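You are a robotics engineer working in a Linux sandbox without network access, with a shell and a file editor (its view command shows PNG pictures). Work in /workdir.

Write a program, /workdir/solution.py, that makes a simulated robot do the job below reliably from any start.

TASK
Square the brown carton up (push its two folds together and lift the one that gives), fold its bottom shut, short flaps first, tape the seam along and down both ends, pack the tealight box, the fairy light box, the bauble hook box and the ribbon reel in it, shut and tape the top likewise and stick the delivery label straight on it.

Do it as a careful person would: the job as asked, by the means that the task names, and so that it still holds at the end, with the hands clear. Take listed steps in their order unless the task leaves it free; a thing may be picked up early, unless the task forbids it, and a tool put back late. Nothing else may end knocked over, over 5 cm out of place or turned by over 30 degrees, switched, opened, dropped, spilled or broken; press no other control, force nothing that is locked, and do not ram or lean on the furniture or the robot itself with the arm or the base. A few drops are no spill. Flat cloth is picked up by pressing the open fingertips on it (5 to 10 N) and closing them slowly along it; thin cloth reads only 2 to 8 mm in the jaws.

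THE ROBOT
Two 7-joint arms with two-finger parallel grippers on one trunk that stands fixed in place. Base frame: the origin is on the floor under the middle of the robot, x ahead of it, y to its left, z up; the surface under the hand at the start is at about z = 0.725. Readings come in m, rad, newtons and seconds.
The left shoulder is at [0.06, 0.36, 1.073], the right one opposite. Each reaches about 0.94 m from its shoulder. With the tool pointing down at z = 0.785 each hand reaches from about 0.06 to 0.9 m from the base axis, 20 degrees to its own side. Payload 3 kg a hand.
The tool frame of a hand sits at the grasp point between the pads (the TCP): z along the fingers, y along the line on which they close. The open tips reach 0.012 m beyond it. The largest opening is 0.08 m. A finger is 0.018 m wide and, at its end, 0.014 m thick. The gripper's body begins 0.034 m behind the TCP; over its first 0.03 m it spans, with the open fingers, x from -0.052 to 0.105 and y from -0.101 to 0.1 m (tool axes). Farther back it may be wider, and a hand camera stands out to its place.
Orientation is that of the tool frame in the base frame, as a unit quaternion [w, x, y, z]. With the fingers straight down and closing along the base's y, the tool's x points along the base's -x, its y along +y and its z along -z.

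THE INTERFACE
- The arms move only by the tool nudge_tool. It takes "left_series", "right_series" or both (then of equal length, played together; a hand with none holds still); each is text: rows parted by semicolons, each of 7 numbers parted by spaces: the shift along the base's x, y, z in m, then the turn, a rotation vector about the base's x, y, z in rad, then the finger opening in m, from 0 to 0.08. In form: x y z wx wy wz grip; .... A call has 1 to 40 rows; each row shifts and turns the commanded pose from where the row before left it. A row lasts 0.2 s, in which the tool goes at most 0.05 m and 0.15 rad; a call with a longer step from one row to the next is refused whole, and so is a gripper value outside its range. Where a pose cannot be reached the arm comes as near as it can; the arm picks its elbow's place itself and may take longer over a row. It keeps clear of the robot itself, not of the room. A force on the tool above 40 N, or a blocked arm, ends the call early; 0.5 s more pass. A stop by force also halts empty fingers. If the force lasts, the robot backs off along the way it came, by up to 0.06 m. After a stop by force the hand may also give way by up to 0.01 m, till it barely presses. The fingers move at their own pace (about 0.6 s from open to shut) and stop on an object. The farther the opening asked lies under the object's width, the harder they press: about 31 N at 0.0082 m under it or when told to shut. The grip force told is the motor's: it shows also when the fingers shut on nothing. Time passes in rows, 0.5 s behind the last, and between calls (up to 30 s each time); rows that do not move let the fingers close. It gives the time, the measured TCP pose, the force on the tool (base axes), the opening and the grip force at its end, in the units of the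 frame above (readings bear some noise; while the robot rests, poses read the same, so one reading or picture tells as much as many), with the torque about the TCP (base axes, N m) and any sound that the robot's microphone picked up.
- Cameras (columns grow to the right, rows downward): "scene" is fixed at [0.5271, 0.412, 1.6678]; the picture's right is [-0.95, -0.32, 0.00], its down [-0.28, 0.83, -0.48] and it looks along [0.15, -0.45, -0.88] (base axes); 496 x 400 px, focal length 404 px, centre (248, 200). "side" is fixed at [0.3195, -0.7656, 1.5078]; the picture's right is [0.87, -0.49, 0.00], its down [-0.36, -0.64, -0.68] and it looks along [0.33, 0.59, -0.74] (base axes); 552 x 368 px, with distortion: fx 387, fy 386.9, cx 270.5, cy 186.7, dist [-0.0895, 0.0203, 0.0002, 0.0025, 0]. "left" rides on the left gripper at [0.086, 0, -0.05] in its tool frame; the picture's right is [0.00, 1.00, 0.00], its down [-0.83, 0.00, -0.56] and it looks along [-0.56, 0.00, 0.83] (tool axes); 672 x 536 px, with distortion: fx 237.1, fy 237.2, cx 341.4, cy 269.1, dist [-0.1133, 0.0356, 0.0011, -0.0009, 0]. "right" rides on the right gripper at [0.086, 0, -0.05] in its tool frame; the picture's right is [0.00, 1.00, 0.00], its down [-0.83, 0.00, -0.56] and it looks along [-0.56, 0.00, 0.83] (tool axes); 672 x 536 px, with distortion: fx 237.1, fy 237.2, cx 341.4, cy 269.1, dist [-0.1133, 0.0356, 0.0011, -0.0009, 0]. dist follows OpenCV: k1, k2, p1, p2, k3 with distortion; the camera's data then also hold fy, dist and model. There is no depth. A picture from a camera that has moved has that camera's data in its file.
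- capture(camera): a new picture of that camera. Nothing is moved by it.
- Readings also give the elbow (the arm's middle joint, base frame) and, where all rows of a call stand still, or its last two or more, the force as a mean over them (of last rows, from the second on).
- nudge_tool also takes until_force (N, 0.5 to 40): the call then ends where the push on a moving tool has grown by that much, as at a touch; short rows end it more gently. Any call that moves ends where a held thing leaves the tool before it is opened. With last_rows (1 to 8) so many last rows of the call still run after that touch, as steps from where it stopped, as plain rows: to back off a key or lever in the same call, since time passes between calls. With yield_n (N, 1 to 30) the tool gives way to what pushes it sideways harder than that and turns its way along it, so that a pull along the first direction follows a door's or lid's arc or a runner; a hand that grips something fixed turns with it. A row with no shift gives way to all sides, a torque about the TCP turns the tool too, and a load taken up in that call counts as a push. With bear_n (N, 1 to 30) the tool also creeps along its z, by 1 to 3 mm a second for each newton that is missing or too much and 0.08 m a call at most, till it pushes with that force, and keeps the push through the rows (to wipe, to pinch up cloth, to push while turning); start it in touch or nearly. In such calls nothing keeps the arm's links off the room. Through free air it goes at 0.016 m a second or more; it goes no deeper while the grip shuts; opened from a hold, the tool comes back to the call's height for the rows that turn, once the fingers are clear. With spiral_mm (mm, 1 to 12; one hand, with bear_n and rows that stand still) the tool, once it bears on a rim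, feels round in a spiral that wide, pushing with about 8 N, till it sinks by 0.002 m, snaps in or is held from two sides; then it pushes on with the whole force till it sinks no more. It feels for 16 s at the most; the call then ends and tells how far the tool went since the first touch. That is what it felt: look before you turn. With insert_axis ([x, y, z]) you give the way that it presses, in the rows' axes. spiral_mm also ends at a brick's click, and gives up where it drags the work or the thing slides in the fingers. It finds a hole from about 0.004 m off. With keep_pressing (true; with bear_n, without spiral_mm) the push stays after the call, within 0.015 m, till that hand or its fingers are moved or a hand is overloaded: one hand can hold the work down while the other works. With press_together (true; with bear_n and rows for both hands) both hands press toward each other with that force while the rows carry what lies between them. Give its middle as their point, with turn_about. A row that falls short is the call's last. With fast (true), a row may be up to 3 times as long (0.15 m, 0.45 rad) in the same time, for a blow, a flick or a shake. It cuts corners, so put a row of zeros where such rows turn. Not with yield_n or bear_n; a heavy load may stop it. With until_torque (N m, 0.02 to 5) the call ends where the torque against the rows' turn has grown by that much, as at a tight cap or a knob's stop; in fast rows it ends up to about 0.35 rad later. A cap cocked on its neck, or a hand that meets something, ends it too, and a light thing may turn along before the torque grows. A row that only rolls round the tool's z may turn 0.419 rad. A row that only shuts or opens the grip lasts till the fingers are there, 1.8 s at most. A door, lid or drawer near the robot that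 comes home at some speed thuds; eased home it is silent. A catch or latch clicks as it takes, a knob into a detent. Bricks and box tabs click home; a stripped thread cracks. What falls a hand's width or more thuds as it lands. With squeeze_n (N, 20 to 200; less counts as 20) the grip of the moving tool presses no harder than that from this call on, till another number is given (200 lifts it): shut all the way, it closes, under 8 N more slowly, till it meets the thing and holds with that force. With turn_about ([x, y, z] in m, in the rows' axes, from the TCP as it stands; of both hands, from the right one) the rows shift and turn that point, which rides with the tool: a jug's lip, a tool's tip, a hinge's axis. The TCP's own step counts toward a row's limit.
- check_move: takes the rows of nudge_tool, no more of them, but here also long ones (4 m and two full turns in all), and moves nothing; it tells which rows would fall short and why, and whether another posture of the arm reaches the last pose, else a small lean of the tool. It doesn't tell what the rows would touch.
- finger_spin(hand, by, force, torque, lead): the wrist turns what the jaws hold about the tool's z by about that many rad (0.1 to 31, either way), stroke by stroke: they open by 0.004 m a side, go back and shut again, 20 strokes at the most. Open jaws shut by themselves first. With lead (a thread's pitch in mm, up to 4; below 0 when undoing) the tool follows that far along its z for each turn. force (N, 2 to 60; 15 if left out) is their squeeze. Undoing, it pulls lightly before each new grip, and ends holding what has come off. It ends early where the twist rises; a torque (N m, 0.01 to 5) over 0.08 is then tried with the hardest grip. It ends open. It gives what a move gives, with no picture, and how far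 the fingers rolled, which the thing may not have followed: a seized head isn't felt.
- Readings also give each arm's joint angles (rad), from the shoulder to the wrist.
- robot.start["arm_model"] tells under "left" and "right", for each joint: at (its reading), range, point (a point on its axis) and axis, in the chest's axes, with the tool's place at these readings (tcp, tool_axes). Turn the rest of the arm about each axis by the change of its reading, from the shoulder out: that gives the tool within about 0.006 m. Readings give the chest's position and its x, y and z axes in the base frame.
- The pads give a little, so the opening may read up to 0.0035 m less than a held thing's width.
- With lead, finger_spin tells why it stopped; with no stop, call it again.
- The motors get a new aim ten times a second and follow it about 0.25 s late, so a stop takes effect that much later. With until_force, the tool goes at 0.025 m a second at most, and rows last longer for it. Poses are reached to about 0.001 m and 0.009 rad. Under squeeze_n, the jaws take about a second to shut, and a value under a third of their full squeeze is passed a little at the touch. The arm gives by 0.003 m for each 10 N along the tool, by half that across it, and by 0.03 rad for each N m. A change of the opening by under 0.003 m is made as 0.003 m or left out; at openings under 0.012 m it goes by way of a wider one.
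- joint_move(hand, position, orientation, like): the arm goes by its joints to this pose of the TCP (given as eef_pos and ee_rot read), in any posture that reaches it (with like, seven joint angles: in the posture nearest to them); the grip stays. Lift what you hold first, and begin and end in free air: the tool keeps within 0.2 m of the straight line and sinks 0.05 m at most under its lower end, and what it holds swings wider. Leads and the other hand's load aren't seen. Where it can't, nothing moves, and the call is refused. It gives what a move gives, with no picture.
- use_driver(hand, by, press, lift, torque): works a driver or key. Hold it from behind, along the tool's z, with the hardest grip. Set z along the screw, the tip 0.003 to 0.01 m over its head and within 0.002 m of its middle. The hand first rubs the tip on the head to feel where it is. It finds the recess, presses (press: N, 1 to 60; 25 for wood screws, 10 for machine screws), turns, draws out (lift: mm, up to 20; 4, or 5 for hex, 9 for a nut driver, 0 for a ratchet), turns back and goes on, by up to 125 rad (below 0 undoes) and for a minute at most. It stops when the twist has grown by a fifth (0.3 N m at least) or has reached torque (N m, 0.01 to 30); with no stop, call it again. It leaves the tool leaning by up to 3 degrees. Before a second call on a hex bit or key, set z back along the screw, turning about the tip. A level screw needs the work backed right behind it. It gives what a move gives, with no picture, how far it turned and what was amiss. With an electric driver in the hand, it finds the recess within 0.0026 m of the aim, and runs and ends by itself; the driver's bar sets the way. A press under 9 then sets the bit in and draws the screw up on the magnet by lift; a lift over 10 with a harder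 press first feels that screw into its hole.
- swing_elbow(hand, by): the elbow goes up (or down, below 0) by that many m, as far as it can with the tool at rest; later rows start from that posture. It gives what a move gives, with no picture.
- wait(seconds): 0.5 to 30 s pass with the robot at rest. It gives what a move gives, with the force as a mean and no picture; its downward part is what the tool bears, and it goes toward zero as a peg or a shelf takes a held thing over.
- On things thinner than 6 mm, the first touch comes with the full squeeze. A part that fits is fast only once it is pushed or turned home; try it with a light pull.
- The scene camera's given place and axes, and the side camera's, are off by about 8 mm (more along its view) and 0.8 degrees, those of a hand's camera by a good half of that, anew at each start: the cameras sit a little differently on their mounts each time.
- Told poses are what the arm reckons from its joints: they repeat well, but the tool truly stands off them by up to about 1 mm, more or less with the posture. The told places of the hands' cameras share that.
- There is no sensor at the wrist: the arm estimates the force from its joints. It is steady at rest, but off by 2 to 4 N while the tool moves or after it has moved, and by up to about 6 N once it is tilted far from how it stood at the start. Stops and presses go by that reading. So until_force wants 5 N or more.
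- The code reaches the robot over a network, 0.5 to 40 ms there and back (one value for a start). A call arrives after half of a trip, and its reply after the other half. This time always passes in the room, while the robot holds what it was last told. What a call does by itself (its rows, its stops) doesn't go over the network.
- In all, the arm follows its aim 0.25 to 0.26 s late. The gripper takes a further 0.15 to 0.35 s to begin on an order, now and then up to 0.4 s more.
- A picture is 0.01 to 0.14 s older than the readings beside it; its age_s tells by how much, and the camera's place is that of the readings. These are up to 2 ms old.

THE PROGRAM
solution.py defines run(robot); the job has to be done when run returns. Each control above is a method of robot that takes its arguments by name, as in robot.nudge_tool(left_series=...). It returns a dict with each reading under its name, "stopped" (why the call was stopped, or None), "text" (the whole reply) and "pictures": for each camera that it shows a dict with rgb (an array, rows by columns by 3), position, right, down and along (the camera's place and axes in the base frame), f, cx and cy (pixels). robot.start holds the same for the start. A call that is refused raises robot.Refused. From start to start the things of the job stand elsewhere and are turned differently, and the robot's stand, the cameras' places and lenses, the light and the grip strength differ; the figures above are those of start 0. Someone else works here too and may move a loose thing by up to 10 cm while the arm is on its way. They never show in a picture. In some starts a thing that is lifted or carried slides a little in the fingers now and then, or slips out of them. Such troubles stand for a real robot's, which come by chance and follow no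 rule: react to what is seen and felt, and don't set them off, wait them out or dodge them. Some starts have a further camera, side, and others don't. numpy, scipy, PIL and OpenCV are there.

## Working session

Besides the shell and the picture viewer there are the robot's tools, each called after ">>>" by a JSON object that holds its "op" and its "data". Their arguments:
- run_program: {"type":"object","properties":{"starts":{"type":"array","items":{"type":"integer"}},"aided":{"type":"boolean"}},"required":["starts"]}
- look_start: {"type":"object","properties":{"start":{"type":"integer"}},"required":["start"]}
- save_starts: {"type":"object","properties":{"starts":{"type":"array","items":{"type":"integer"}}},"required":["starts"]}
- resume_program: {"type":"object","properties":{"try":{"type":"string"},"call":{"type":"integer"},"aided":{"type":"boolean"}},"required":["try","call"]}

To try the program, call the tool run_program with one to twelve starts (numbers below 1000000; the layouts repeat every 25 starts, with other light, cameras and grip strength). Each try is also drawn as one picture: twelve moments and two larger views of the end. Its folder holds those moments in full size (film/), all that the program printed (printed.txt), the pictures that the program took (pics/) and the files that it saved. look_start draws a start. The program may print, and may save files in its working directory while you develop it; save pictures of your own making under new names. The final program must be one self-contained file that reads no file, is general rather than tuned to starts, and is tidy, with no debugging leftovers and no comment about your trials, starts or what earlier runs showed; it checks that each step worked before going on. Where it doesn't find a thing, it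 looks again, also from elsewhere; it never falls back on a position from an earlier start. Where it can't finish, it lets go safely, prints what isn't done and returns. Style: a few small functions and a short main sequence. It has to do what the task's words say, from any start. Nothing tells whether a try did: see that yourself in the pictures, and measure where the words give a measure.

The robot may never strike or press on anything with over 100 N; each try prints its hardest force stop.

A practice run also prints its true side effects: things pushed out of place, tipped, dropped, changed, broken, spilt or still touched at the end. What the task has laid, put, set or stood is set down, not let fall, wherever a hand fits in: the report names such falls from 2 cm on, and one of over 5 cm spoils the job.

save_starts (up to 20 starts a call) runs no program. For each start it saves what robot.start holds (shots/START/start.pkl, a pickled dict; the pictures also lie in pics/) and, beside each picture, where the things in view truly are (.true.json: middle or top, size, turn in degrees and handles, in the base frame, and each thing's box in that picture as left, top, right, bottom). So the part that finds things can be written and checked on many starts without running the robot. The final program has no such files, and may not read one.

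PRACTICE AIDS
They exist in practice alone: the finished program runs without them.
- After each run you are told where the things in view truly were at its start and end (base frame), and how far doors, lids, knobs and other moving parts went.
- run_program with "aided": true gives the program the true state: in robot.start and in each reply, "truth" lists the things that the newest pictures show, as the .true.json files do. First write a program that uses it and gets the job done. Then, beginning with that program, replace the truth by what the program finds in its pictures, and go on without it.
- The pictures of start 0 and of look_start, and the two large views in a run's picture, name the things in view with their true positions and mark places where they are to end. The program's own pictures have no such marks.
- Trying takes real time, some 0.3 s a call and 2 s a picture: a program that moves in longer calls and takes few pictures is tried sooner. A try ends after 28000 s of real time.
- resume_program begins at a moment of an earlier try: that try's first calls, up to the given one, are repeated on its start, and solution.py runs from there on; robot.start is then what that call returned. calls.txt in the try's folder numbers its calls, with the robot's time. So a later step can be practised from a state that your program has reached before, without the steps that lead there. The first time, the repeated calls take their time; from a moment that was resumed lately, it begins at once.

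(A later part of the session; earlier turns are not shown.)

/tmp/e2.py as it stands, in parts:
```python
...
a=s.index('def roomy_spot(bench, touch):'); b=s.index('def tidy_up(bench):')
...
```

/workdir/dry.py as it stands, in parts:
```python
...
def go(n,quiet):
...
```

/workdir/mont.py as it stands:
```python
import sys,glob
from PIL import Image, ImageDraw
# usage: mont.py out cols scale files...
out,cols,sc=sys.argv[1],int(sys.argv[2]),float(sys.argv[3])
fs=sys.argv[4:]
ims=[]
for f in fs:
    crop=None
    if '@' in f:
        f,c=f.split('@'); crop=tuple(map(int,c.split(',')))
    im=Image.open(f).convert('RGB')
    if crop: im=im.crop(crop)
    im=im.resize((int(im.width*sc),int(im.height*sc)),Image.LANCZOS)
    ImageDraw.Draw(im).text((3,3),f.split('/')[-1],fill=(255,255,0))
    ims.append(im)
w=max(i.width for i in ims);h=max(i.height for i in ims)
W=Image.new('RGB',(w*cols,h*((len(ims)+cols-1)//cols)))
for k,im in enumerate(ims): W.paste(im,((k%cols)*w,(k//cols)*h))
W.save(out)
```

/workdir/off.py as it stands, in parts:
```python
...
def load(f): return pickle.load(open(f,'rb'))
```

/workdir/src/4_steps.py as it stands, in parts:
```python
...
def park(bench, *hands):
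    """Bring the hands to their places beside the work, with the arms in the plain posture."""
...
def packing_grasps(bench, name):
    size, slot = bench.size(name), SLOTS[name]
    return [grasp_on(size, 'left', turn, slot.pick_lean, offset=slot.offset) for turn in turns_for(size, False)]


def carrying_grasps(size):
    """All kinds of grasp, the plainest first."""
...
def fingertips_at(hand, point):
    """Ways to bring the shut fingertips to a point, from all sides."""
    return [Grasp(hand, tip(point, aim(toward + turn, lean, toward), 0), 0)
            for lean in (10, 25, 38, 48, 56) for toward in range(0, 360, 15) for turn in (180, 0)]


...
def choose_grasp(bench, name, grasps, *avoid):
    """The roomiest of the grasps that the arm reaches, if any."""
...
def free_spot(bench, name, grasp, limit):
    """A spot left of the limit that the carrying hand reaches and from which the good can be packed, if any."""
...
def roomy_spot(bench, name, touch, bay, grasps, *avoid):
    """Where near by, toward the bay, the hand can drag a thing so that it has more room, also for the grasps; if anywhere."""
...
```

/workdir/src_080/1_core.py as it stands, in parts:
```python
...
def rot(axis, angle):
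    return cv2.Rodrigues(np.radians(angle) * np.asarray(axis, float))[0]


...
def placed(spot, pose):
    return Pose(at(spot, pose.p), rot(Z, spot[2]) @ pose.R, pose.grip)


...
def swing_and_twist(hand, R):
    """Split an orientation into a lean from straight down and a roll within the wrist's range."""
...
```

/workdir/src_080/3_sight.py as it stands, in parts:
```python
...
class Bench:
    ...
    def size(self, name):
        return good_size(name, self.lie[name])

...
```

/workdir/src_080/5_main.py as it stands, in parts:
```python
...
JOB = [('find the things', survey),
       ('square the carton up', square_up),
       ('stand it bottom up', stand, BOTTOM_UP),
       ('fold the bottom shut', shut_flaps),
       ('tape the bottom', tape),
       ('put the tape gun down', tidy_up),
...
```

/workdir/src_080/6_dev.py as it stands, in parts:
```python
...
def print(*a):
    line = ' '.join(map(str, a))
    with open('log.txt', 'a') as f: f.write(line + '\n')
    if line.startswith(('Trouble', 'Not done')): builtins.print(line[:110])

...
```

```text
truly, at the start (base frame, m): brown carton middle [0.701, -0.07, 0.727], turned -90.0 degrees; tealight box middle [0.601, 0.147, 0.743], turned -17.0 degrees; brown carton inside top [0.656, -0.07, 0.803], turned -90.0 degrees; fairy light box middle [0.682, 0.303, 0.745], turned -131.0 degrees; bauble hook box middle [0.743, 0.112, 0.737], turned 51.0 degrees; ribbon reel middle [0.895, 0.112, 0.74], turned 29.0 degrees; delivery label middle [0.801, -0.595, 0.8], turned -90.0 degrees; brown carton back bottom flap middle [0.612, -0.22, 0.736], turned to 0.0 degrees (shut 90.0, open 0.0); brown carton right bottom flap middle [0.616, -0.255, 0.729], turned to -0.0 degrees (shut 90.0, open 0.0); brown carton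 front bottom flap middle [0.612, -0.07, 0.727], turned to 0.0 degrees (shut 90.0, open 0.0); brown carton back wall middle [0.701, -0.22, 0.736], turned to 178.0 degrees (shut 90.0, open 0.0); brown carton left bottom flap middle [0.616, -0.035, 0.733], turned to 0.0 degrees (shut 90.0, open 0.0); brown carton left wall middle [0.701, -0.035, 0.733], turned to 2.0 degrees (shut 90.0, open 0.0); brown carton left top flap middle [0.786, -0.035, 0.733], turned to 0.0 degrees (shut 90.0, open 0.0); brown carton back top flap middle [0.79, -0.22, 0.736], turned to 0.0 degrees (shut 90.0, open 0.0); red tape gun middle [0.725, -0.433, 0.754], turned 5.0 degrees
truly, at the end (base frame, m): brown carton middle [0.65, -0.059, 0.777], turned -8.0 degrees; tealight box middle [0.665, -0.139, 0.749], turned 78.0 degrees; brown carton inside top [0.639, -0.135, 0.733], turned -8.0 degrees; fairy light box middle [0.605, -0.137, 0.752], turned 87.0 degrees; bauble hook box middle [0.649, -0.099, 0.781], turned 84.0 degrees; ribbon reel middle [0.637, -0.169, 0.784], turned 110.0 degrees; delivery label middle [0.623, -0.101, 0.83], turned -98.0 degrees; red tape gun middle [0.727, -0.432, 0.754], turned 5.0 degrees; label feeder middle [0.827, -0.595, 0.762], turned -90.0 degrees; brown carton back top flap middle [0.634, -0.174, 0.828], turned to 90.0 degrees (shut 90.0, open 0.0); brown carton back wall middle [0.629, -0.211, 0.777], turned to 90.5 degrees (shut 90.0, open 0.0); brown carton right top flap middle [0.712, -0.146, 0.824], turned to 89.9 degrees (shut 90.0, open 0.0); wooden gift tray middle [0.706, 0.69, 0.74], turned -90.0 degrees; brown carton left top flap middle [0.567, -0.125, 0.824], turned to 89.9 degrees (shut 90.0, open 0.0)
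truly, parts that move: brown carton back bottom flap turns from 90 (shut) to 0 (open) degrees: 0 at the start, -98.9 to 90.3 on the way, 90 at the end; brown carton right bottom flap turns from 90 (shut) to 0 (open) degrees: -0 at the start, -0 to 104.1 on the way, 89.7 at the end; brown carton front bottom flap turns from 90 (shut) to 0 (open) degrees: 0 at the start, -98.8 to 90.3 on the way, 90 at the end; brown carton back wall turns from 90 (shut) to 0 (open) degrees: 178 at the start, 45 to 178 on the way, 90.5 at the end; brown carton left bottom flap turns from 90 (shut) to 0 (open) degrees: 0 at the start, 0 to 103.3 on the way, 89.7 at the end; brown carton left wall turns from 90 (shut) to 0 (open) degrees: 2 at the start, 2 to 135 on the way, 89.5 at the end; brown carton left top flap turns from 90 (shut) to 0 (open) degrees: 0 at the start, -84.4 to 101.9 on the way, 89.9 at the end; brown carton back top flap turns from 90 (shut) to 0 (open) degrees: 0 at the start, -99.9 to 90.3 on the way, 90 at the end
Done: find the things
Done: square the carton up
Done: stand it bottom up
Done: fold the bottom shut
Done: tape the bottom
Done: put the tape gun down
Done: stand the carton upright
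Done: open the top
Done: pack the tealight box
Done: pack the fairy light box
Done: pack the bauble hook box
Done: pack the ribbon reel
Done: fold the top shut
Done: tape the top
Done: stick the label on
Done: put the tape gun back
```

```bash
cd /workdir; cp solution.py final_080.py; sed -n '/^# -* squaring the carton/,/^def open_up/p' src/4_steps.py; grep -n "def square_up" -A16 src/4_steps.py; sed -n 76,115p dry.py
```

```text
# ---------------------------------------------------------------- squaring the carton

def room_to_open(spot, others):
    """How much room the flat carton and the hands at its folds have at a spot."""
    zones = [((-0.128, -FOLD, 0), (0.128, FOLD, 2)), ((-0.105, -FOLD - 0.045, 0), (0.105, FOLD + 0.035, 2)),
             ((-0.02, -FOLD - 0.085, 0), (0.02, FOLD + 0.04, 2))]
    return gap(seen_from(spot, others), zones)


def slide_flat(bench, goal):
    arms = bench.arms
    press = tip((0, -0.035, TABLE + 0.025), DOWN, 0.08)
    spot = approach(bench, 'carton', 0.95, right=shifted(press, 0.18 * Z))
    arms.move(spot, right=[press])
    arms.shift('right', -0.025 * Z, until_force=6)
    press.p[2] = arms.goal['right'].p[2]
    arms.move(spot + 1.05 * (goal - spot), right=[press], step=0.008, turn=2, bear_n=8)
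    arms.shift('right', 0.22 * Z)
    bench.spot['carton'] = goal
    bench.look('carton', 'right')


def make_room(bench):
    """Slide the flat carton, under the fingertips, to where both its folds are free."""
    offsets = itertools.product((-0.005, 0.015), np.arange(-0.08, 0.1, 0.01), range(-12, 13, 4))
    spots = [WORK * (1, 1, 0) + offset for offset in offsets]
    for _ in range(8):
        here, others = bench.spot['carton'], bench.points('carton')
        goal = max(spots, key=lambda spot: min(room_to_open(spot, others), 0.03) - 0.05 * apart(spot, WORK))
        room = room_to_open(goal, others)
        print('   room', round(room, 3), goal, here.round(3), round(room_to_open(here, others), 3)) #D
        if room < 0.012:
            nearest = min(GOODS.keys() & bench.spot, key=lambda name: room_to_open(goal, bench.points_of(name)))
            require(move_aside(bench, nearest, 0.16), f'the {nearest} cannot be moved out of the way')
        elif apart(here, goal) < 0.04 and room_to_open(here, others) > min(room, 0.02) - 0.01:
            return
        else:
            slide_flat(bench, goal)
    raise Trouble('there is no room to open the carton')


def on_folds(opening, rise, left_lean, right_lean, slide, lift, squeeze):
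    """A finger edge of each hand in the groove of a fold, for a carton opened and tipped by these angles."""
    hinge = vec(0, FOLD - LENGTH + slide, TABLE + CARD + lift)
    left = hinge + LENGTH * vec(0, cos(rise), sin(rise)) + 0.0007 * max(0, cos(opening)) * Z
    right = hinge + WIDTH * vec(0, -cos(opening - rise), sin(opening - rise))
    right -= vec(0, 0.001 * sin(opening), 0.0025 * max(0, cos(opening)))
    inward = squeeze * (right - left) / np.linalg.norm(right - left)
    poses = []
    for point, R in ((left + inward, aim(90, left_lean, 90)), (right - inward, aim(-90, right_lean, -90))):
        poses.append(tip(point - FINGER * R[:, 0], R, 0.05))
    return poses


def follow_folds(arms, keys, first_spot, last_spot):
    """Carry the carton between its folds through the keys, each being the arguments of on_folds."""
    ways = []
    for share in np.linspace(0, 1, 5 * len(keys) - 4)[1:]:
        key = [np.interp(share, np.linspace(0, 1, len(keys)), column) for column in zip(*keys)]
        ways.append([placed(first_spot + share * (last_spot - first_spot), pose) for pose in on_folds(*key)])
    arms.move(left=[left for left, _ in ways], right=[right for _, right in ways], step=0.01, turn=3)


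def feel_table(arms, hand):
    """Touch the table with the finger's edge; returns how far that stands off its told height."""
    arms.shift(hand, -0.016 * Z, until_force=6, step=0.001)
    p, R, _ = arms.goal[hand]
    arms.shift(hand, 0.002 * Z)
    return np.clip(p[2] + TIP * R[2, 2] - FINGER * abs(R[2, 0]) - TABLE - 0.0002, -0.002, 0.002) * Z


def open_up(bench):
207:def square_up(bench):
208-    if bench.stance == FLAT:
209-        make_room(bench)
210-        fetch_goods(bench)
211-        open_up(bench)
212-
213-
214-# For each stance: the hands' roll at the start, the grip from the carton's middle, and the wrists' lean.
215-ROLLS = {ON_END: (-90, vec(0, 0, 0.046), 0), BOTTOM_UP: (-35, vec(-0.046, 0, 0), 0),
216-         ON_OTHER_END: (-90, vec(-0.026, 0, 0.038), 12)}
217-
218-
219-def on_wall(side, point, spare, lean, roll=0):
220-    """The open fingertips so far off a long wall, beside the point, the wrist raised by the lean."""
221-    reach = WIDTH / 2 + CARD + FINGER * sin(lean) + spare
222-    return tip(point + side * reach * Y, rot(Y, roll) @ aim(90 * side, 90 - lean, 90 * side), 0.08 if lean else 0.06)
223-
def layout(n):
    T={}
    for f in glob.glob(f'/workdir/shots/{n}/pics/*.true.json'):
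        for t in json.load(open(f))['things']: T[t['name']]=t
    return T
GUNS={2:{'centre':[.86,-.48],'yaw':0},8:{'centre':[.83,-.5],'yaw':0},14:{'centre':[.85,-.45],'yaw':0},19:{'centre':[.87,-.49],'yaw':5},23:{'centre':[.81,-.45],'yaw':8},1:{'centre':[.758,-.41],'yaw':9},7:{'centre':[.769,-.429],'yaw':-4},18:{'centre':[.725,-.483],'yaw':5}}
os.makedirs('/tmp/fk',exist_ok=True); os.chdir('/tmp/fk')
W=[0]
class FV:
    def shows_tape(s,p,a): return np.ones(len(p),bool)
def go(n,quiet):
    f=Fake(n); T=layout(n); V=m.vec
    def survey(b):
        f.bench=b
        c=T['brown carton']; yaw=c['yaw']+90
        b.spot['carton']=V(*(np.array(c['centre'])+m.rot(Z,yaw)@V(0,-.075,0))[:2],yaw)
        for nm in m.GOODS: b.spot[nm]=V(*T[nm]['centre'][:2],T[nm]['yaw'])
        g=T.get('red tape gun',{'centre':[.74,max(-.48,c['centre'][1]-.39)],'yaw':5}); g=GUNS.get(n%25,g); b.spot['tape gun']=V(*g['centre'][:2],g['yaw']); b.spot['tape gun'][:2]=m.at(b.spot['tape gun'],V(.0344,.0084,0))[:2]
        GJ=json.load(open('/workdir/guns.json')); b.spot['tape gun']=V(*GJ.get(str(n%25),b.spot['tape gun']))
        LEAF[:]=(.88,-.33) if n%25 in(2,8) else (.93,-.4) if n%25 in (21,) else (.94,-.36)
        l=T['delivery label']; b.spot['label']=V(*l['centre'][:2],l['yaw']+90)
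        b.home=max([b.spot['tape gun']+0.035*w for w in (0*X,-X,Y,X)],key=lambda s:min(m.room_at_gun(b,s),0.005)); print('home',(b.home-b.spot['tape gun']).round(3),round(m.room_at_gun(b,b.spot['tape gun']),3))
    def look(b,name,*h,**k): return b.spot[name]
    m.survey=survey; m.JOB[0]=('survey',survey); m.Bench.look=look; m.Bench.stays=lambda *a:True; m.Bench.view=lambda *a:FV()
    m.Bench.sight=lambda b,name,views,spot,form,area=None,raised=0: m.Sighting(2 if area else 0,spot,form)
    m.TRIES=1
    m.Arms.width=lambda a,h: 0.022 if a.held.get(h,('',))[0]=='tape gun' else W[0]
    pk=m.pick0=getattr(m,'pick0',m.pick)
    def pick(b,name,g):
        W[0]=g.width; pk(b,name,g)
    m.pick=pick
    m.print=(lambda *a,**k: print(*a) if str(a[0]).startswith(('   bring','Trouble','Not','   slope','   roll'*(not quiet) or 'zz')) else None)
    if os.environ.get('TAPE'):
        def prep(b,st): b.stance=st; b.spot['carton']=m.WORK+V(*map(float,os.environ['TAPE'].split())); b.form=V(0,89,89,50,50); [b.spot.pop(k,0) for k in m.GOODS]; m.inspect_carton(b)
        m.JOB=[m.JOB[0],('p',prep,2),('t',m.tape),('p',prep,4),('t',m.tape)]
    try: m.run(f)
    except m.Trouble as e: print('TROUBLE',e)
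    print('start',n,'done',f.n,'calls',round(f.t),'s')
if __name__=='__main__':
    for n in sys.argv[1:]: go(int(n),len(sys.argv)>2)
```

```bash
cd /workdir; sed -n 15,75p runs/080_start210/calls.txt | tr '\n' ';'; echo; ls runs/080_start210/film runs/080_start210 | head -30; ls runs/080_start210/pics | grep png | sed -n 1,70p | tr '\n' ' '
```

```text
15 33.0 s check_move;16 36.0 s nudge_tool;17 36.1 s capture;18 37.3 s nudge_tool;19 37.3 s capture;20 38.3 s nudge_tool;21 39.9 s nudge_tool;22 40.9 s nudge_tool;23 43.0 s nudge_tool;24 44.5 s nudge_tool;25 45.7 s nudge_tool;26 46.8 s nudge_tool;27 46.8 s capture;28 49.8 s nudge_tool;29 52.4 s nudge_tool;30 52.4 s capture;31 54.0 s nudge_tool;32 55.4 s nudge_tool;33 58.4 s nudge_tool;34 59.9 s nudge_tool;35 59.9 s capture;36 63.1 s nudge_tool;37 64.3 s check_move;38 64.8 s check_move;39 71.8 s nudge_tool;40 71.8 s capture;41 73.1 s nudge_tool;42 73.2 s capture;43 74.6 s nudge_tool;44 74.6 s capture;45 76.2 s wait;46 77.0 s nudge_tool;47 77.9 s nudge_tool;48 79.8 s nudge_tool;49 86.4 s nudge_tool;50 88.9 s nudge_tool;51 88.9 s capture;52 89.0 s capture;53 92.1 s nudge_tool;54 92.1 s capture;55 92.2 s capture;56 96.3 s nudge_tool;57 96.3 s capture;58 96.4 s capture;59 102.1 s nudge_tool;60 102.2 s capture;61 102.2 s capture;62 109.9 s nudge_tool;63 111.6 s check_move;64 112.5 s check_move;65 120.1 s nudge_tool;66 120.2 s capture;67 121.5 s nudge_tool;68 121.6 s capture;69 123.1 s nudge_tool;70 124.6 s wait;71 125.3 s nudge_tool;72 126.5 s nudge_tool;73 129.0 s nudge_tool;74 136.2 s nudge_tool;75 137.9 s nudge_tool;
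runs/080_start210:
calls.txt
film
film.png
pics
printed.txt
solution.py

runs/080_start210/film:
00_0s.png
01_45s.png
02_72s.png
03_120s.png
04_177s.png
05_222s.png
06_329s.png
07_418s.png
08_583s.png
09_802s.png
10_891s.png
11_1011s.png
000_left.png 000_right.png 000_scene.png 000_side.png 002_left.png 003_right.png 006_left.png 007_right.png 009_left.png 010_right.png 013_left.png 014_right.png 021_left.png 023_left.png 033_left.png 037_right.png 043_right.png 050_right.png 052_right.png 054_right.png 063_left.png 064_right.png 067_left.png 068_right.png 070_left.png 071_right.png 074_left.png 075_right.png 082_left.png 084_left.png 094_left.png 095_right.png 097_left.png 098_right.png 101_left.png 102_right.png 104_left.png 105_right.png 113_right.png 115_right.png 124_right.png 129_left.png 130_right.png 158_left.png 159_right.png 161_left.png 162_right.png 164_left.png 165_right.png 167_left.png 168_right.png 171_left.png 172_right.png 196_left.png 197_right.png 199_left.png 200_right.png 209_left.png 210_right.png 212_left.png 213_right.png 221_left.png 222_right.png 230_left.png 231_right.png 233_left.png 234_right.png 248_left.png 249_right.png 252_left.png 
```

```bash
cd /workdir; python3 mont.py /tmp/a.png 3 0.8 runs/080_start210/film/02_72s.png runs/080_start210/film/03_120s.png runs/080_start210/film/04_177s.png runs/080_start210/pics/084_left.png runs/080_start210/pics/124_right.png runs/080_start210/pics/129_left.png; sed -n 76,135p runs/080_start210/calls.txt | tr '\n' ';'
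cat > /tmp/t4.py <<'E'
import sys,time,numpy as np
sys.path.insert(0,'/workdir')
import dry; from dry import m
np.set_printoptions(suppress=True,precision=3,linewidth=200)
V=m.vec; G='bauble hook box'
def exp(b):
    b.spot['carton']=m.WORK*(1,1,0)+V(0.005,0,0); m.park(b,*m.SIDE)
    for here in (V(0.914,-0.035,92),V(0.94,-0.02,0),V(0.96,0.0,45)):
        b.spot[G]=here
        g=m.choose_grasp(b,G,m.carrying_grasps(b.size(G)))
        print(here,'carry',g and (g.hand,m.swing_and_twist(g.hand,m.placed(here,g.pose).R).round()), g and m.free_spot(b,G,g,b.spot['carton'][1]+m.FOLD+0.05))
        for off in (0,0.015):
            top=(m.TABLE+b.size(G)[2])*m.Z+m.rot(m.Z,-here[2])@(-off*m.X)
            t=m.choose_grasp(b,G,[t for h in m.SIDE for t in m.fingertips_at(h,top)])
            print('   touch',off,t and (t.hand,m.swing_and_twist(t.hand,m.placed(here,t.pose).R).round()), t and m.roomy_spot(b,G,t,V(0.68,0.2),m.packing_grasps(b,G)),flush=True)
m.JOB[1:]=[('x',exp)]
dry.go(6,True)
E
timeout 100 python3 -u /tmp/t4.py 2>&1 | tail
```

```text
76 137.9 s capture;77 138.0 s capture;78 140.3 s nudge_tool;79 140.4 s capture;80 140.4 s capture;81 144.5 s nudge_tool;82 144.5 s capture;83 144.6 s capture;84 150.4 s nudge_tool;85 150.4 s capture;86 150.5 s capture;87 158.4 s nudge_tool;88 159.9 s check_move;89 159.9 s check_move;90 160.3 s check_move;91 167.7 s nudge_tool;92 167.7 s capture;93 168.9 s nudge_tool;94 168.9 s capture;95 169.9 s nudge_tool;96 171.8 s nudge_tool;97 172.7 s nudge_tool;98 175.4 s nudge_tool;99 177.1 s nudge_tool;100 178.2 s nudge_tool;101 179.5 s nudge_tool;102 179.6 s capture;103 187.3 s nudge_tool;104 189.8 s joint_move;105 194.3 s nudge_tool;106 194.3 s capture;107 194.4 s capture;108 196.8 s nudge_tool;109 199.8 s nudge_tool;110 200.5 s nudge_tool;111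 203.8 s nudge_tool;112 205.3 s nudge_tool;113 206.1 s nudge_tool;114 207.6 s nudge_tool;115 208.9 s nudge_tool;116 209.9 s nudge_tool;117 211.2 s nudge_tool;118 212.8 s nudge_tool;119 216.3 s nudge_tool;120 219.3 s nudge_tool;121 220.8 s wait;122 221.5 s nudge_tool;123 222.5 s nudge_tool;124 224.8 s nudge_tool;125 225.5 s nudge_tool;126 226.5 s nudge_tool;127 227.8 s nudge_tool;128 231.8 s nudge_tool;129 233.8 s joint_move;130 235.7 s nudge_tool;131 235.8 s capture;132 235.8 s capture;133 238.2 s nudge_tool;134 238.2 s capture;135 238.3 s capture;[ 0.914 -0.035 92.   ] carry None None
   touch 0 None None
   touch 0.015 ('right', array([ 14., -46.,   0., 197.])) None
[ 0.94 -0.02  0.  ] carry None None
   touch 0 None None
   touch 0.015 None None
[ 0.96  0.   45.  ] carry None None
   touch 0 None None
   touch 0.015 None None
start 6 done 1 calls 2 s
```

View /tmp/a.png

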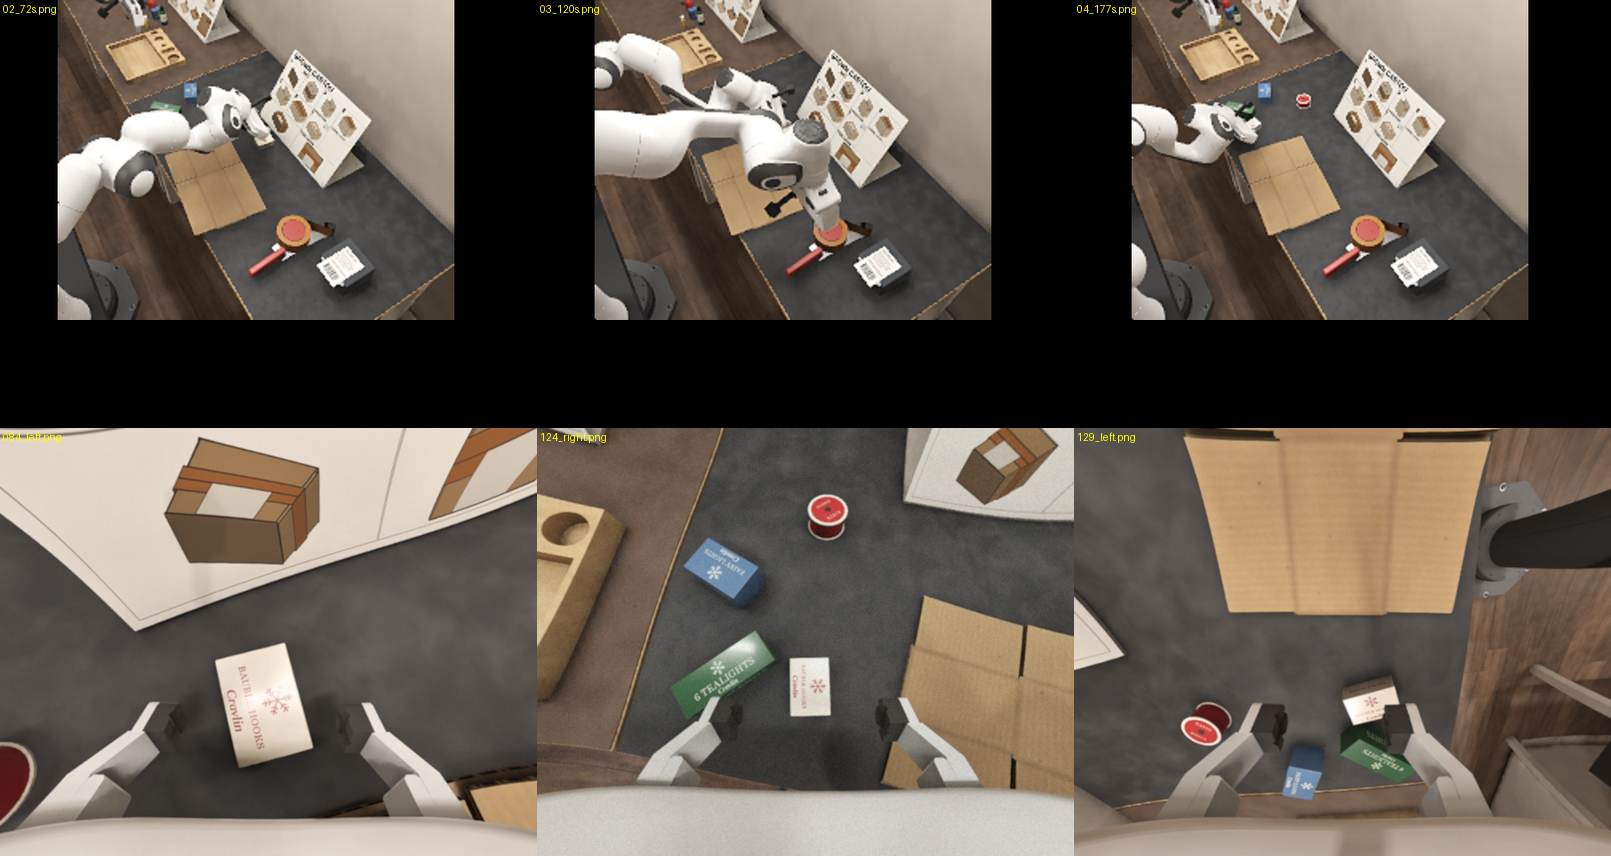

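```bash
cd /workdir; python3 - <<'E'
from PIL import Image, ImageDraw
import glob
S=[199,200,201,202,203,204,205,206,208,209,210,211]
o=Image.new('RGB',(4*400,3*330))
for i,s in enumerate(S):
    f=sorted(glob.glob(f'runs/080_start{s}/film/*.png'))[-1]; m=Image.open(f).convert('RGB'); w,h=m.size
    m=m.crop((int(.15*w),int(.3*h),w,h)).resize((400,330)); ImageDraw.Draw(m).text((4,4),str(s),fill='yellow'); o.paste(m,(400*(i%4),330*(i//4)))
o.save('/tmp/a.png')
o=Image.new('RGB',(4*400,3*330))
for i,s in enumerate(S):
    f=sorted(glob.glob(f'runs/080_start{s}/pics/*_left.png'))[-1]; m=Image.open(f).convert('RGB')
    m=m.crop((136,70,536,400)); ImageDraw.Draw(m).text((4,4),str(s),fill='yellow'); o.paste(m,(400*(i%4),330*(i//4)))
o.save('/tmp/b.png')
E
```

```text
(no output)
```

View /tmp/a.png

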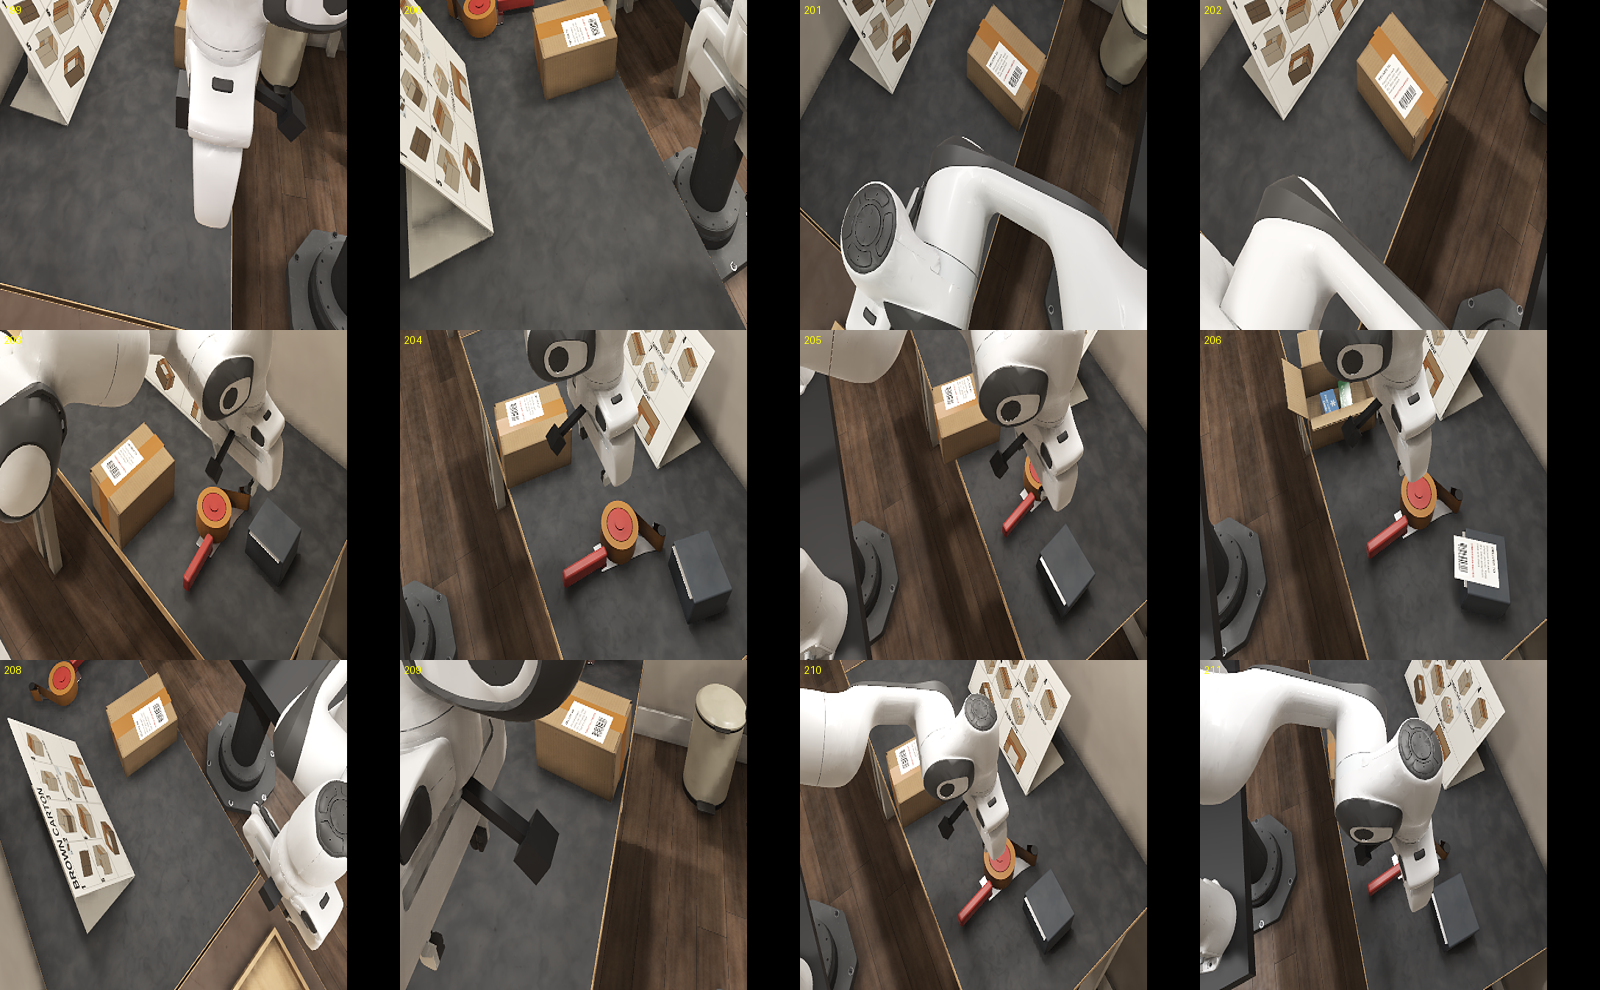

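View /tmp/b.png

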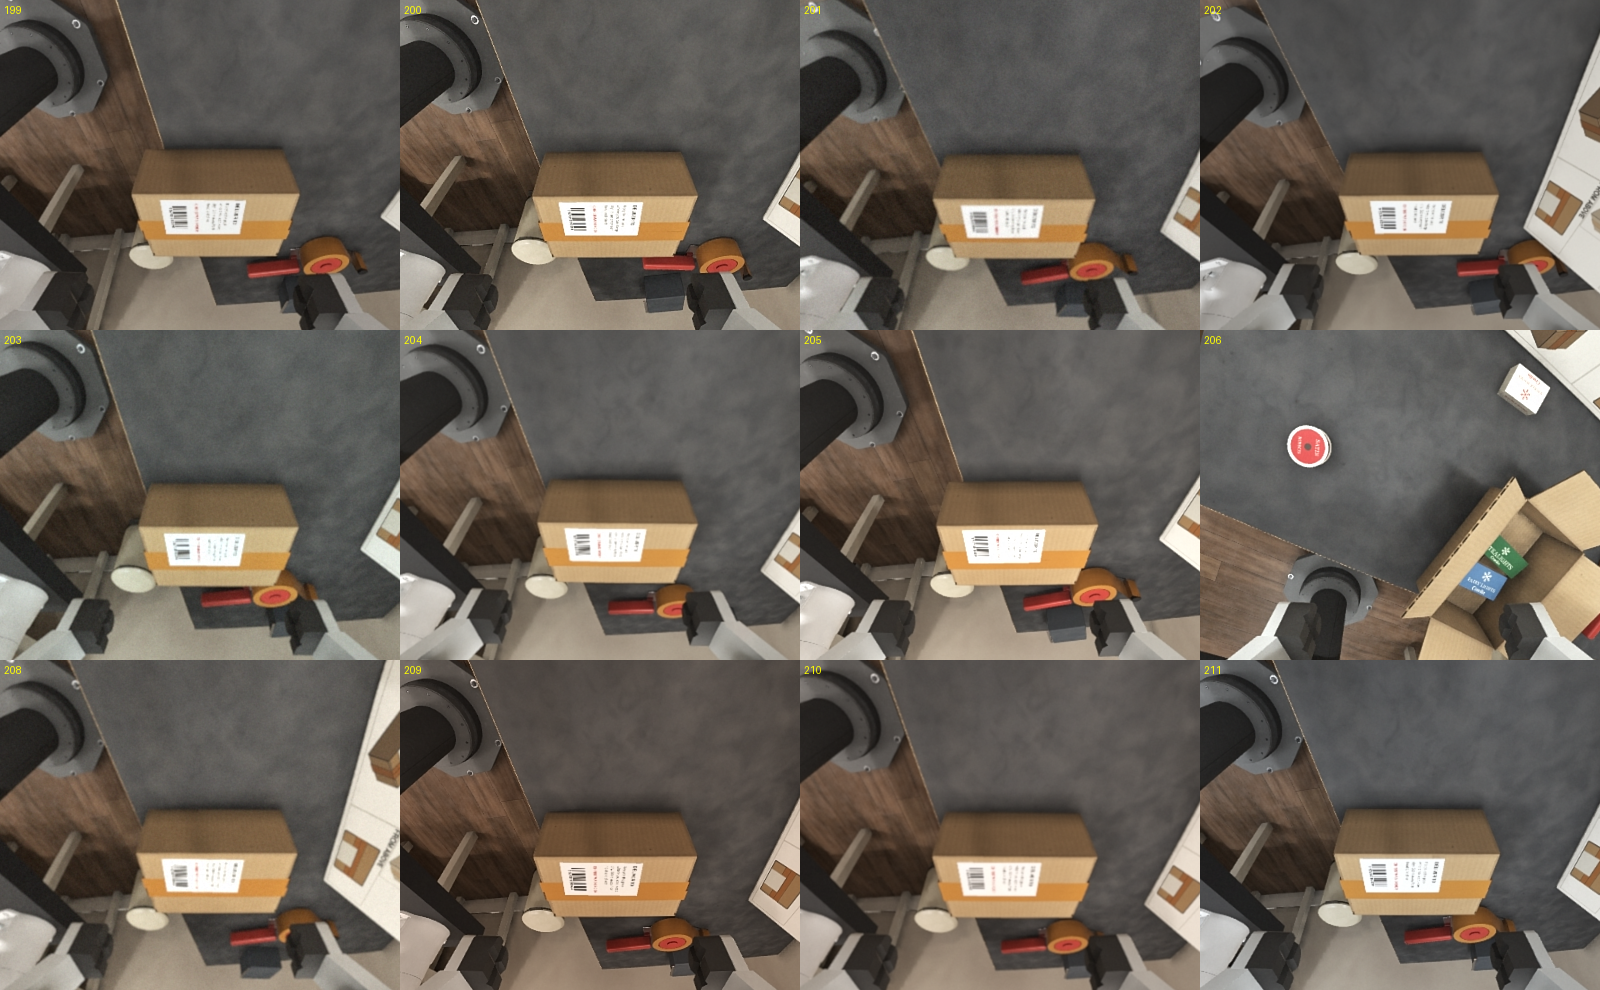

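```bash
cd /workdir; python3 - <<'E'
from PIL import Image, ImageDraw
import glob, json, numpy as np
S=[199,200,201,202,203,204,205,208,209,210,211]
W,H=200,170
o=Image.new('RGB',(8*W,6*H))
packed=[]
for i,s in enumerate(S):
    fs=sorted(glob.glob(f'runs/080_start{s}/pics/*_left.json')+glob.glob(f'runs/080_start{s}/pics/*_right.json'))
    J=[json.load(open(f)) for f in fs]
    P=[np.array(j['position']) for j in J]
    idx=[k for k in range(len(fs)-1) if 'left' in fs[k] and P[k][0]<0.40 and P[k][2]<1.05 and abs(P[k][1]+0.1)<0.06 and 'right' in fs[k+1] and P[k+1][0]>0.85]
    print(s,[fs[k][-13:] for k in idx])
    for n,k in enumerate([idx[0],idx[0]+1,idx[-1],idx[-1]+1]):
        m=Image.open(fs[k][:-4]+'png').convert('RGB').crop((210,235,470,456)).resize((W,H)); ImageDraw.Draw(m).text((3,3),f'{s} '+['bottom near','bottom far','top near','top far'][n],fill='yellow'); o.paste(m,(W*(4*(i%2)+n),H*(i//2)))
    if s in (200,208):
        c=[k for k in range(idx[0],idx[-1]) if 'left' in fs[k] and abs(P[k][0]-0.635)<0.03 and abs(P[k][1]+0.22)<0.06 and 0.95<P[k][2]<1.08]
        print('  ',[(fs[k][-13:],P[k].round(2)) for k in range(idx[0],idx[-1]) if 'left' in fs[k] and P[k][1]<-0.1])
        packed+=[fs[k][:-4]+'png' for k in c[-1:]]
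o.save('/tmp/a.png'); print(packed); open('/tmp/p.txt','w').write(' '.join(packed))
E
python3 mont.py /tmp/b.png 2 0.9 $(cat /tmp/p.txt)
```

```text
199 ['204_left.json', '368_left.json', '441_left.json']
200 ['179_left.json', '314_left.json', '388_left.json']
   [('179_left.json', array([ 0.36, -0.11,  1.02])), ('222_left.json', array([ 0.45, -0.12,  0.99])), ('244_left.json', array([ 0.63, -0.22,  1.04])), ('251_left.json', array([ 0.63, -0.22,  1.04])), ('252_left.json', array([ 0.63, -0.22,  1.04])), ('264_left.json', array([ 0.63, -0.22,  1.04])), ('271_left.json', array([ 0.63, -0.22,  1.04])), ('272_left.json', array([ 0.63, -0.22,  1.04])), ('284_left.json', array([ 0.64, -0.2 ,  1.02])), ('291_left.json', array([ 0.64, -0.2 ,  1.02])), ('292_left.json', array([ 0.64, -0.2 ,  1.02])), ('304_left.json', array([ 0.63, -0.23,  1.05])), ('311_left.json', array([ 0.63, -0.23,  1.05])), ('312_left.json', array([ 0.63, -0.23,  1.05])), ('314_left.json', array([ 0.34, -0.1 ,  0.95])), ('346_left.json', array([ 0.48, -0.12,  0.99]))]
201 ['163_left.json', '299_left.json', '377_left.json']
202 ['204_left.json', '338_left.json', '411_left.json']
203 ['247_left.json', '380_left.json', '453_left.json']
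204 ['233_left.json', '367_left.json', '443_left.json']
205 ['198_left.json', '334_left.json', '408_left.json']
208 ['187_left.json', '443_left.json', '515_left.json']
   [('187_left.json', array([ 0.36, -0.11,  1.02])), ('229_left.json', array([ 0.45, -0.12,  0.99])), ('251_left.json', array([ 0.63, -0.22,  1.04])), ('258_left.json', array([ 0.63, -0.22,  1.04])), ('259_left.json', array([ 0.63, -0.22,  1.04])), ('271_left.json', array([ 0.63, -0.22,  1.04])), ('278_left.json', array([ 0.63, -0.22,  1.04])), ('279_left.json', array([ 0.63, -0.22,  1.04])), ('413_left.json', array([ 0.64, -0.2 ,  1.02])), ('421_left.json', array([ 0.64, -0.2 ,  1.02])), ('422_left.json', array([ 0.64, -0.2 ,  1.02])), ('433_left.json', array([ 0.63, -0.24,  1.05])), ('440_left.json', array([ 0.63, -0.23,  1.05])), ('441_left.json', array([ 0.63, -0.23,  1.05])), ('473_left.json', array([ 0.48, -0.11,  0.99]))]
209 ['180_left.json', '315_left.json', '387_left.json']
210 ['295_left.json', '429_left.json', '503_left.json']
211 ['180_left.json', '314_left.json', '388_left.json']
['runs/080_start200/pics/312_left.png', 'runs/080_start208/pics/441_left.png']
```

View /tmp/a.png

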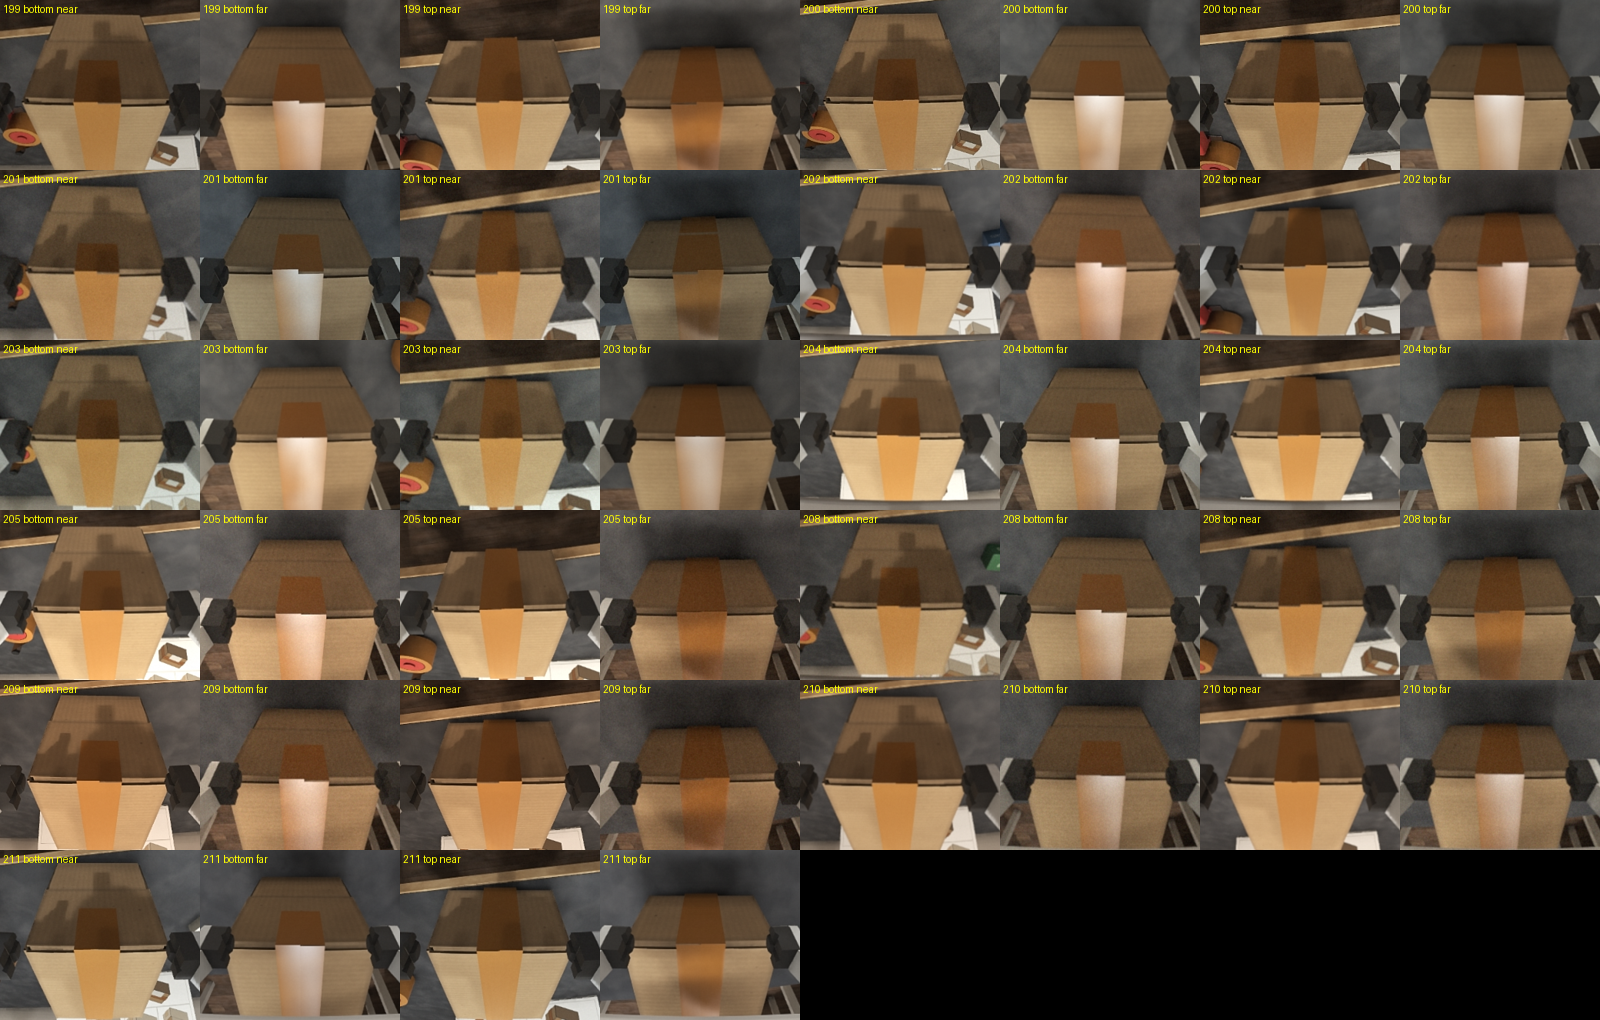

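View /tmp/b.png

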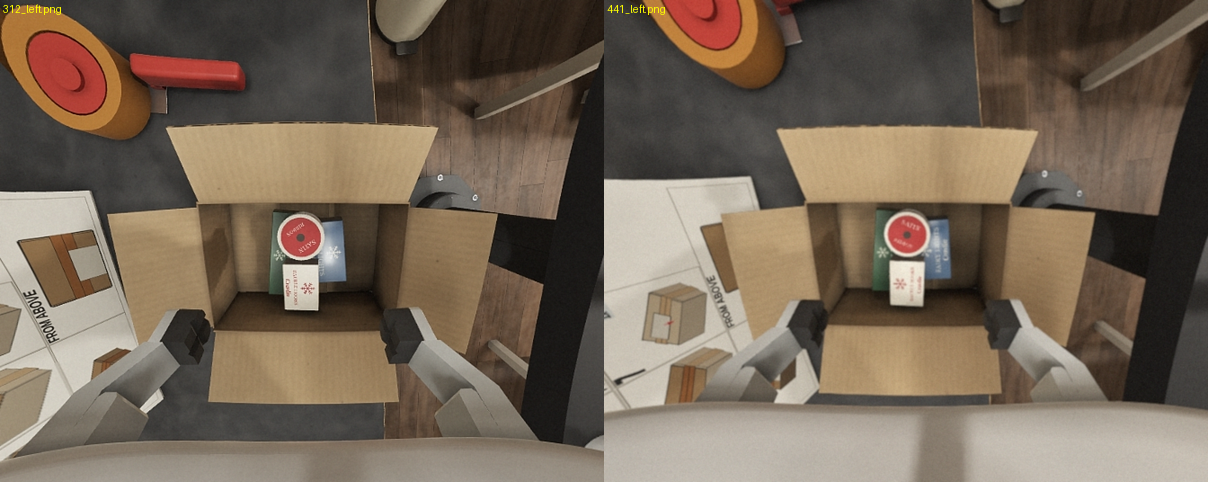

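```bash
cd /workdir && cmp solution.py final_080.py && echo same && python3 -m py_compile solution.py && wc -l solution.py && grep -nE "truth|open\(|pickle|imwrite|\.save\(" solution.py | head
```

```text
same
1845 solution.py
878:def room_to_open(spot, others):
904:        goal = max(spots, key=lambda spot: min(room_to_open(spot, others), 0.03) - 0.05 * apart(spot, WORK))
905:        room = room_to_open(goal, others)
907:            nearest = min(GOODS.keys() & bench.spot, key=lambda name: room_to_open(goal, bench.points_of(name)))
909:        elif apart(here, goal) < 0.04 and room_to_open(here, others) > min(room, 0.02) - 0.01:
```

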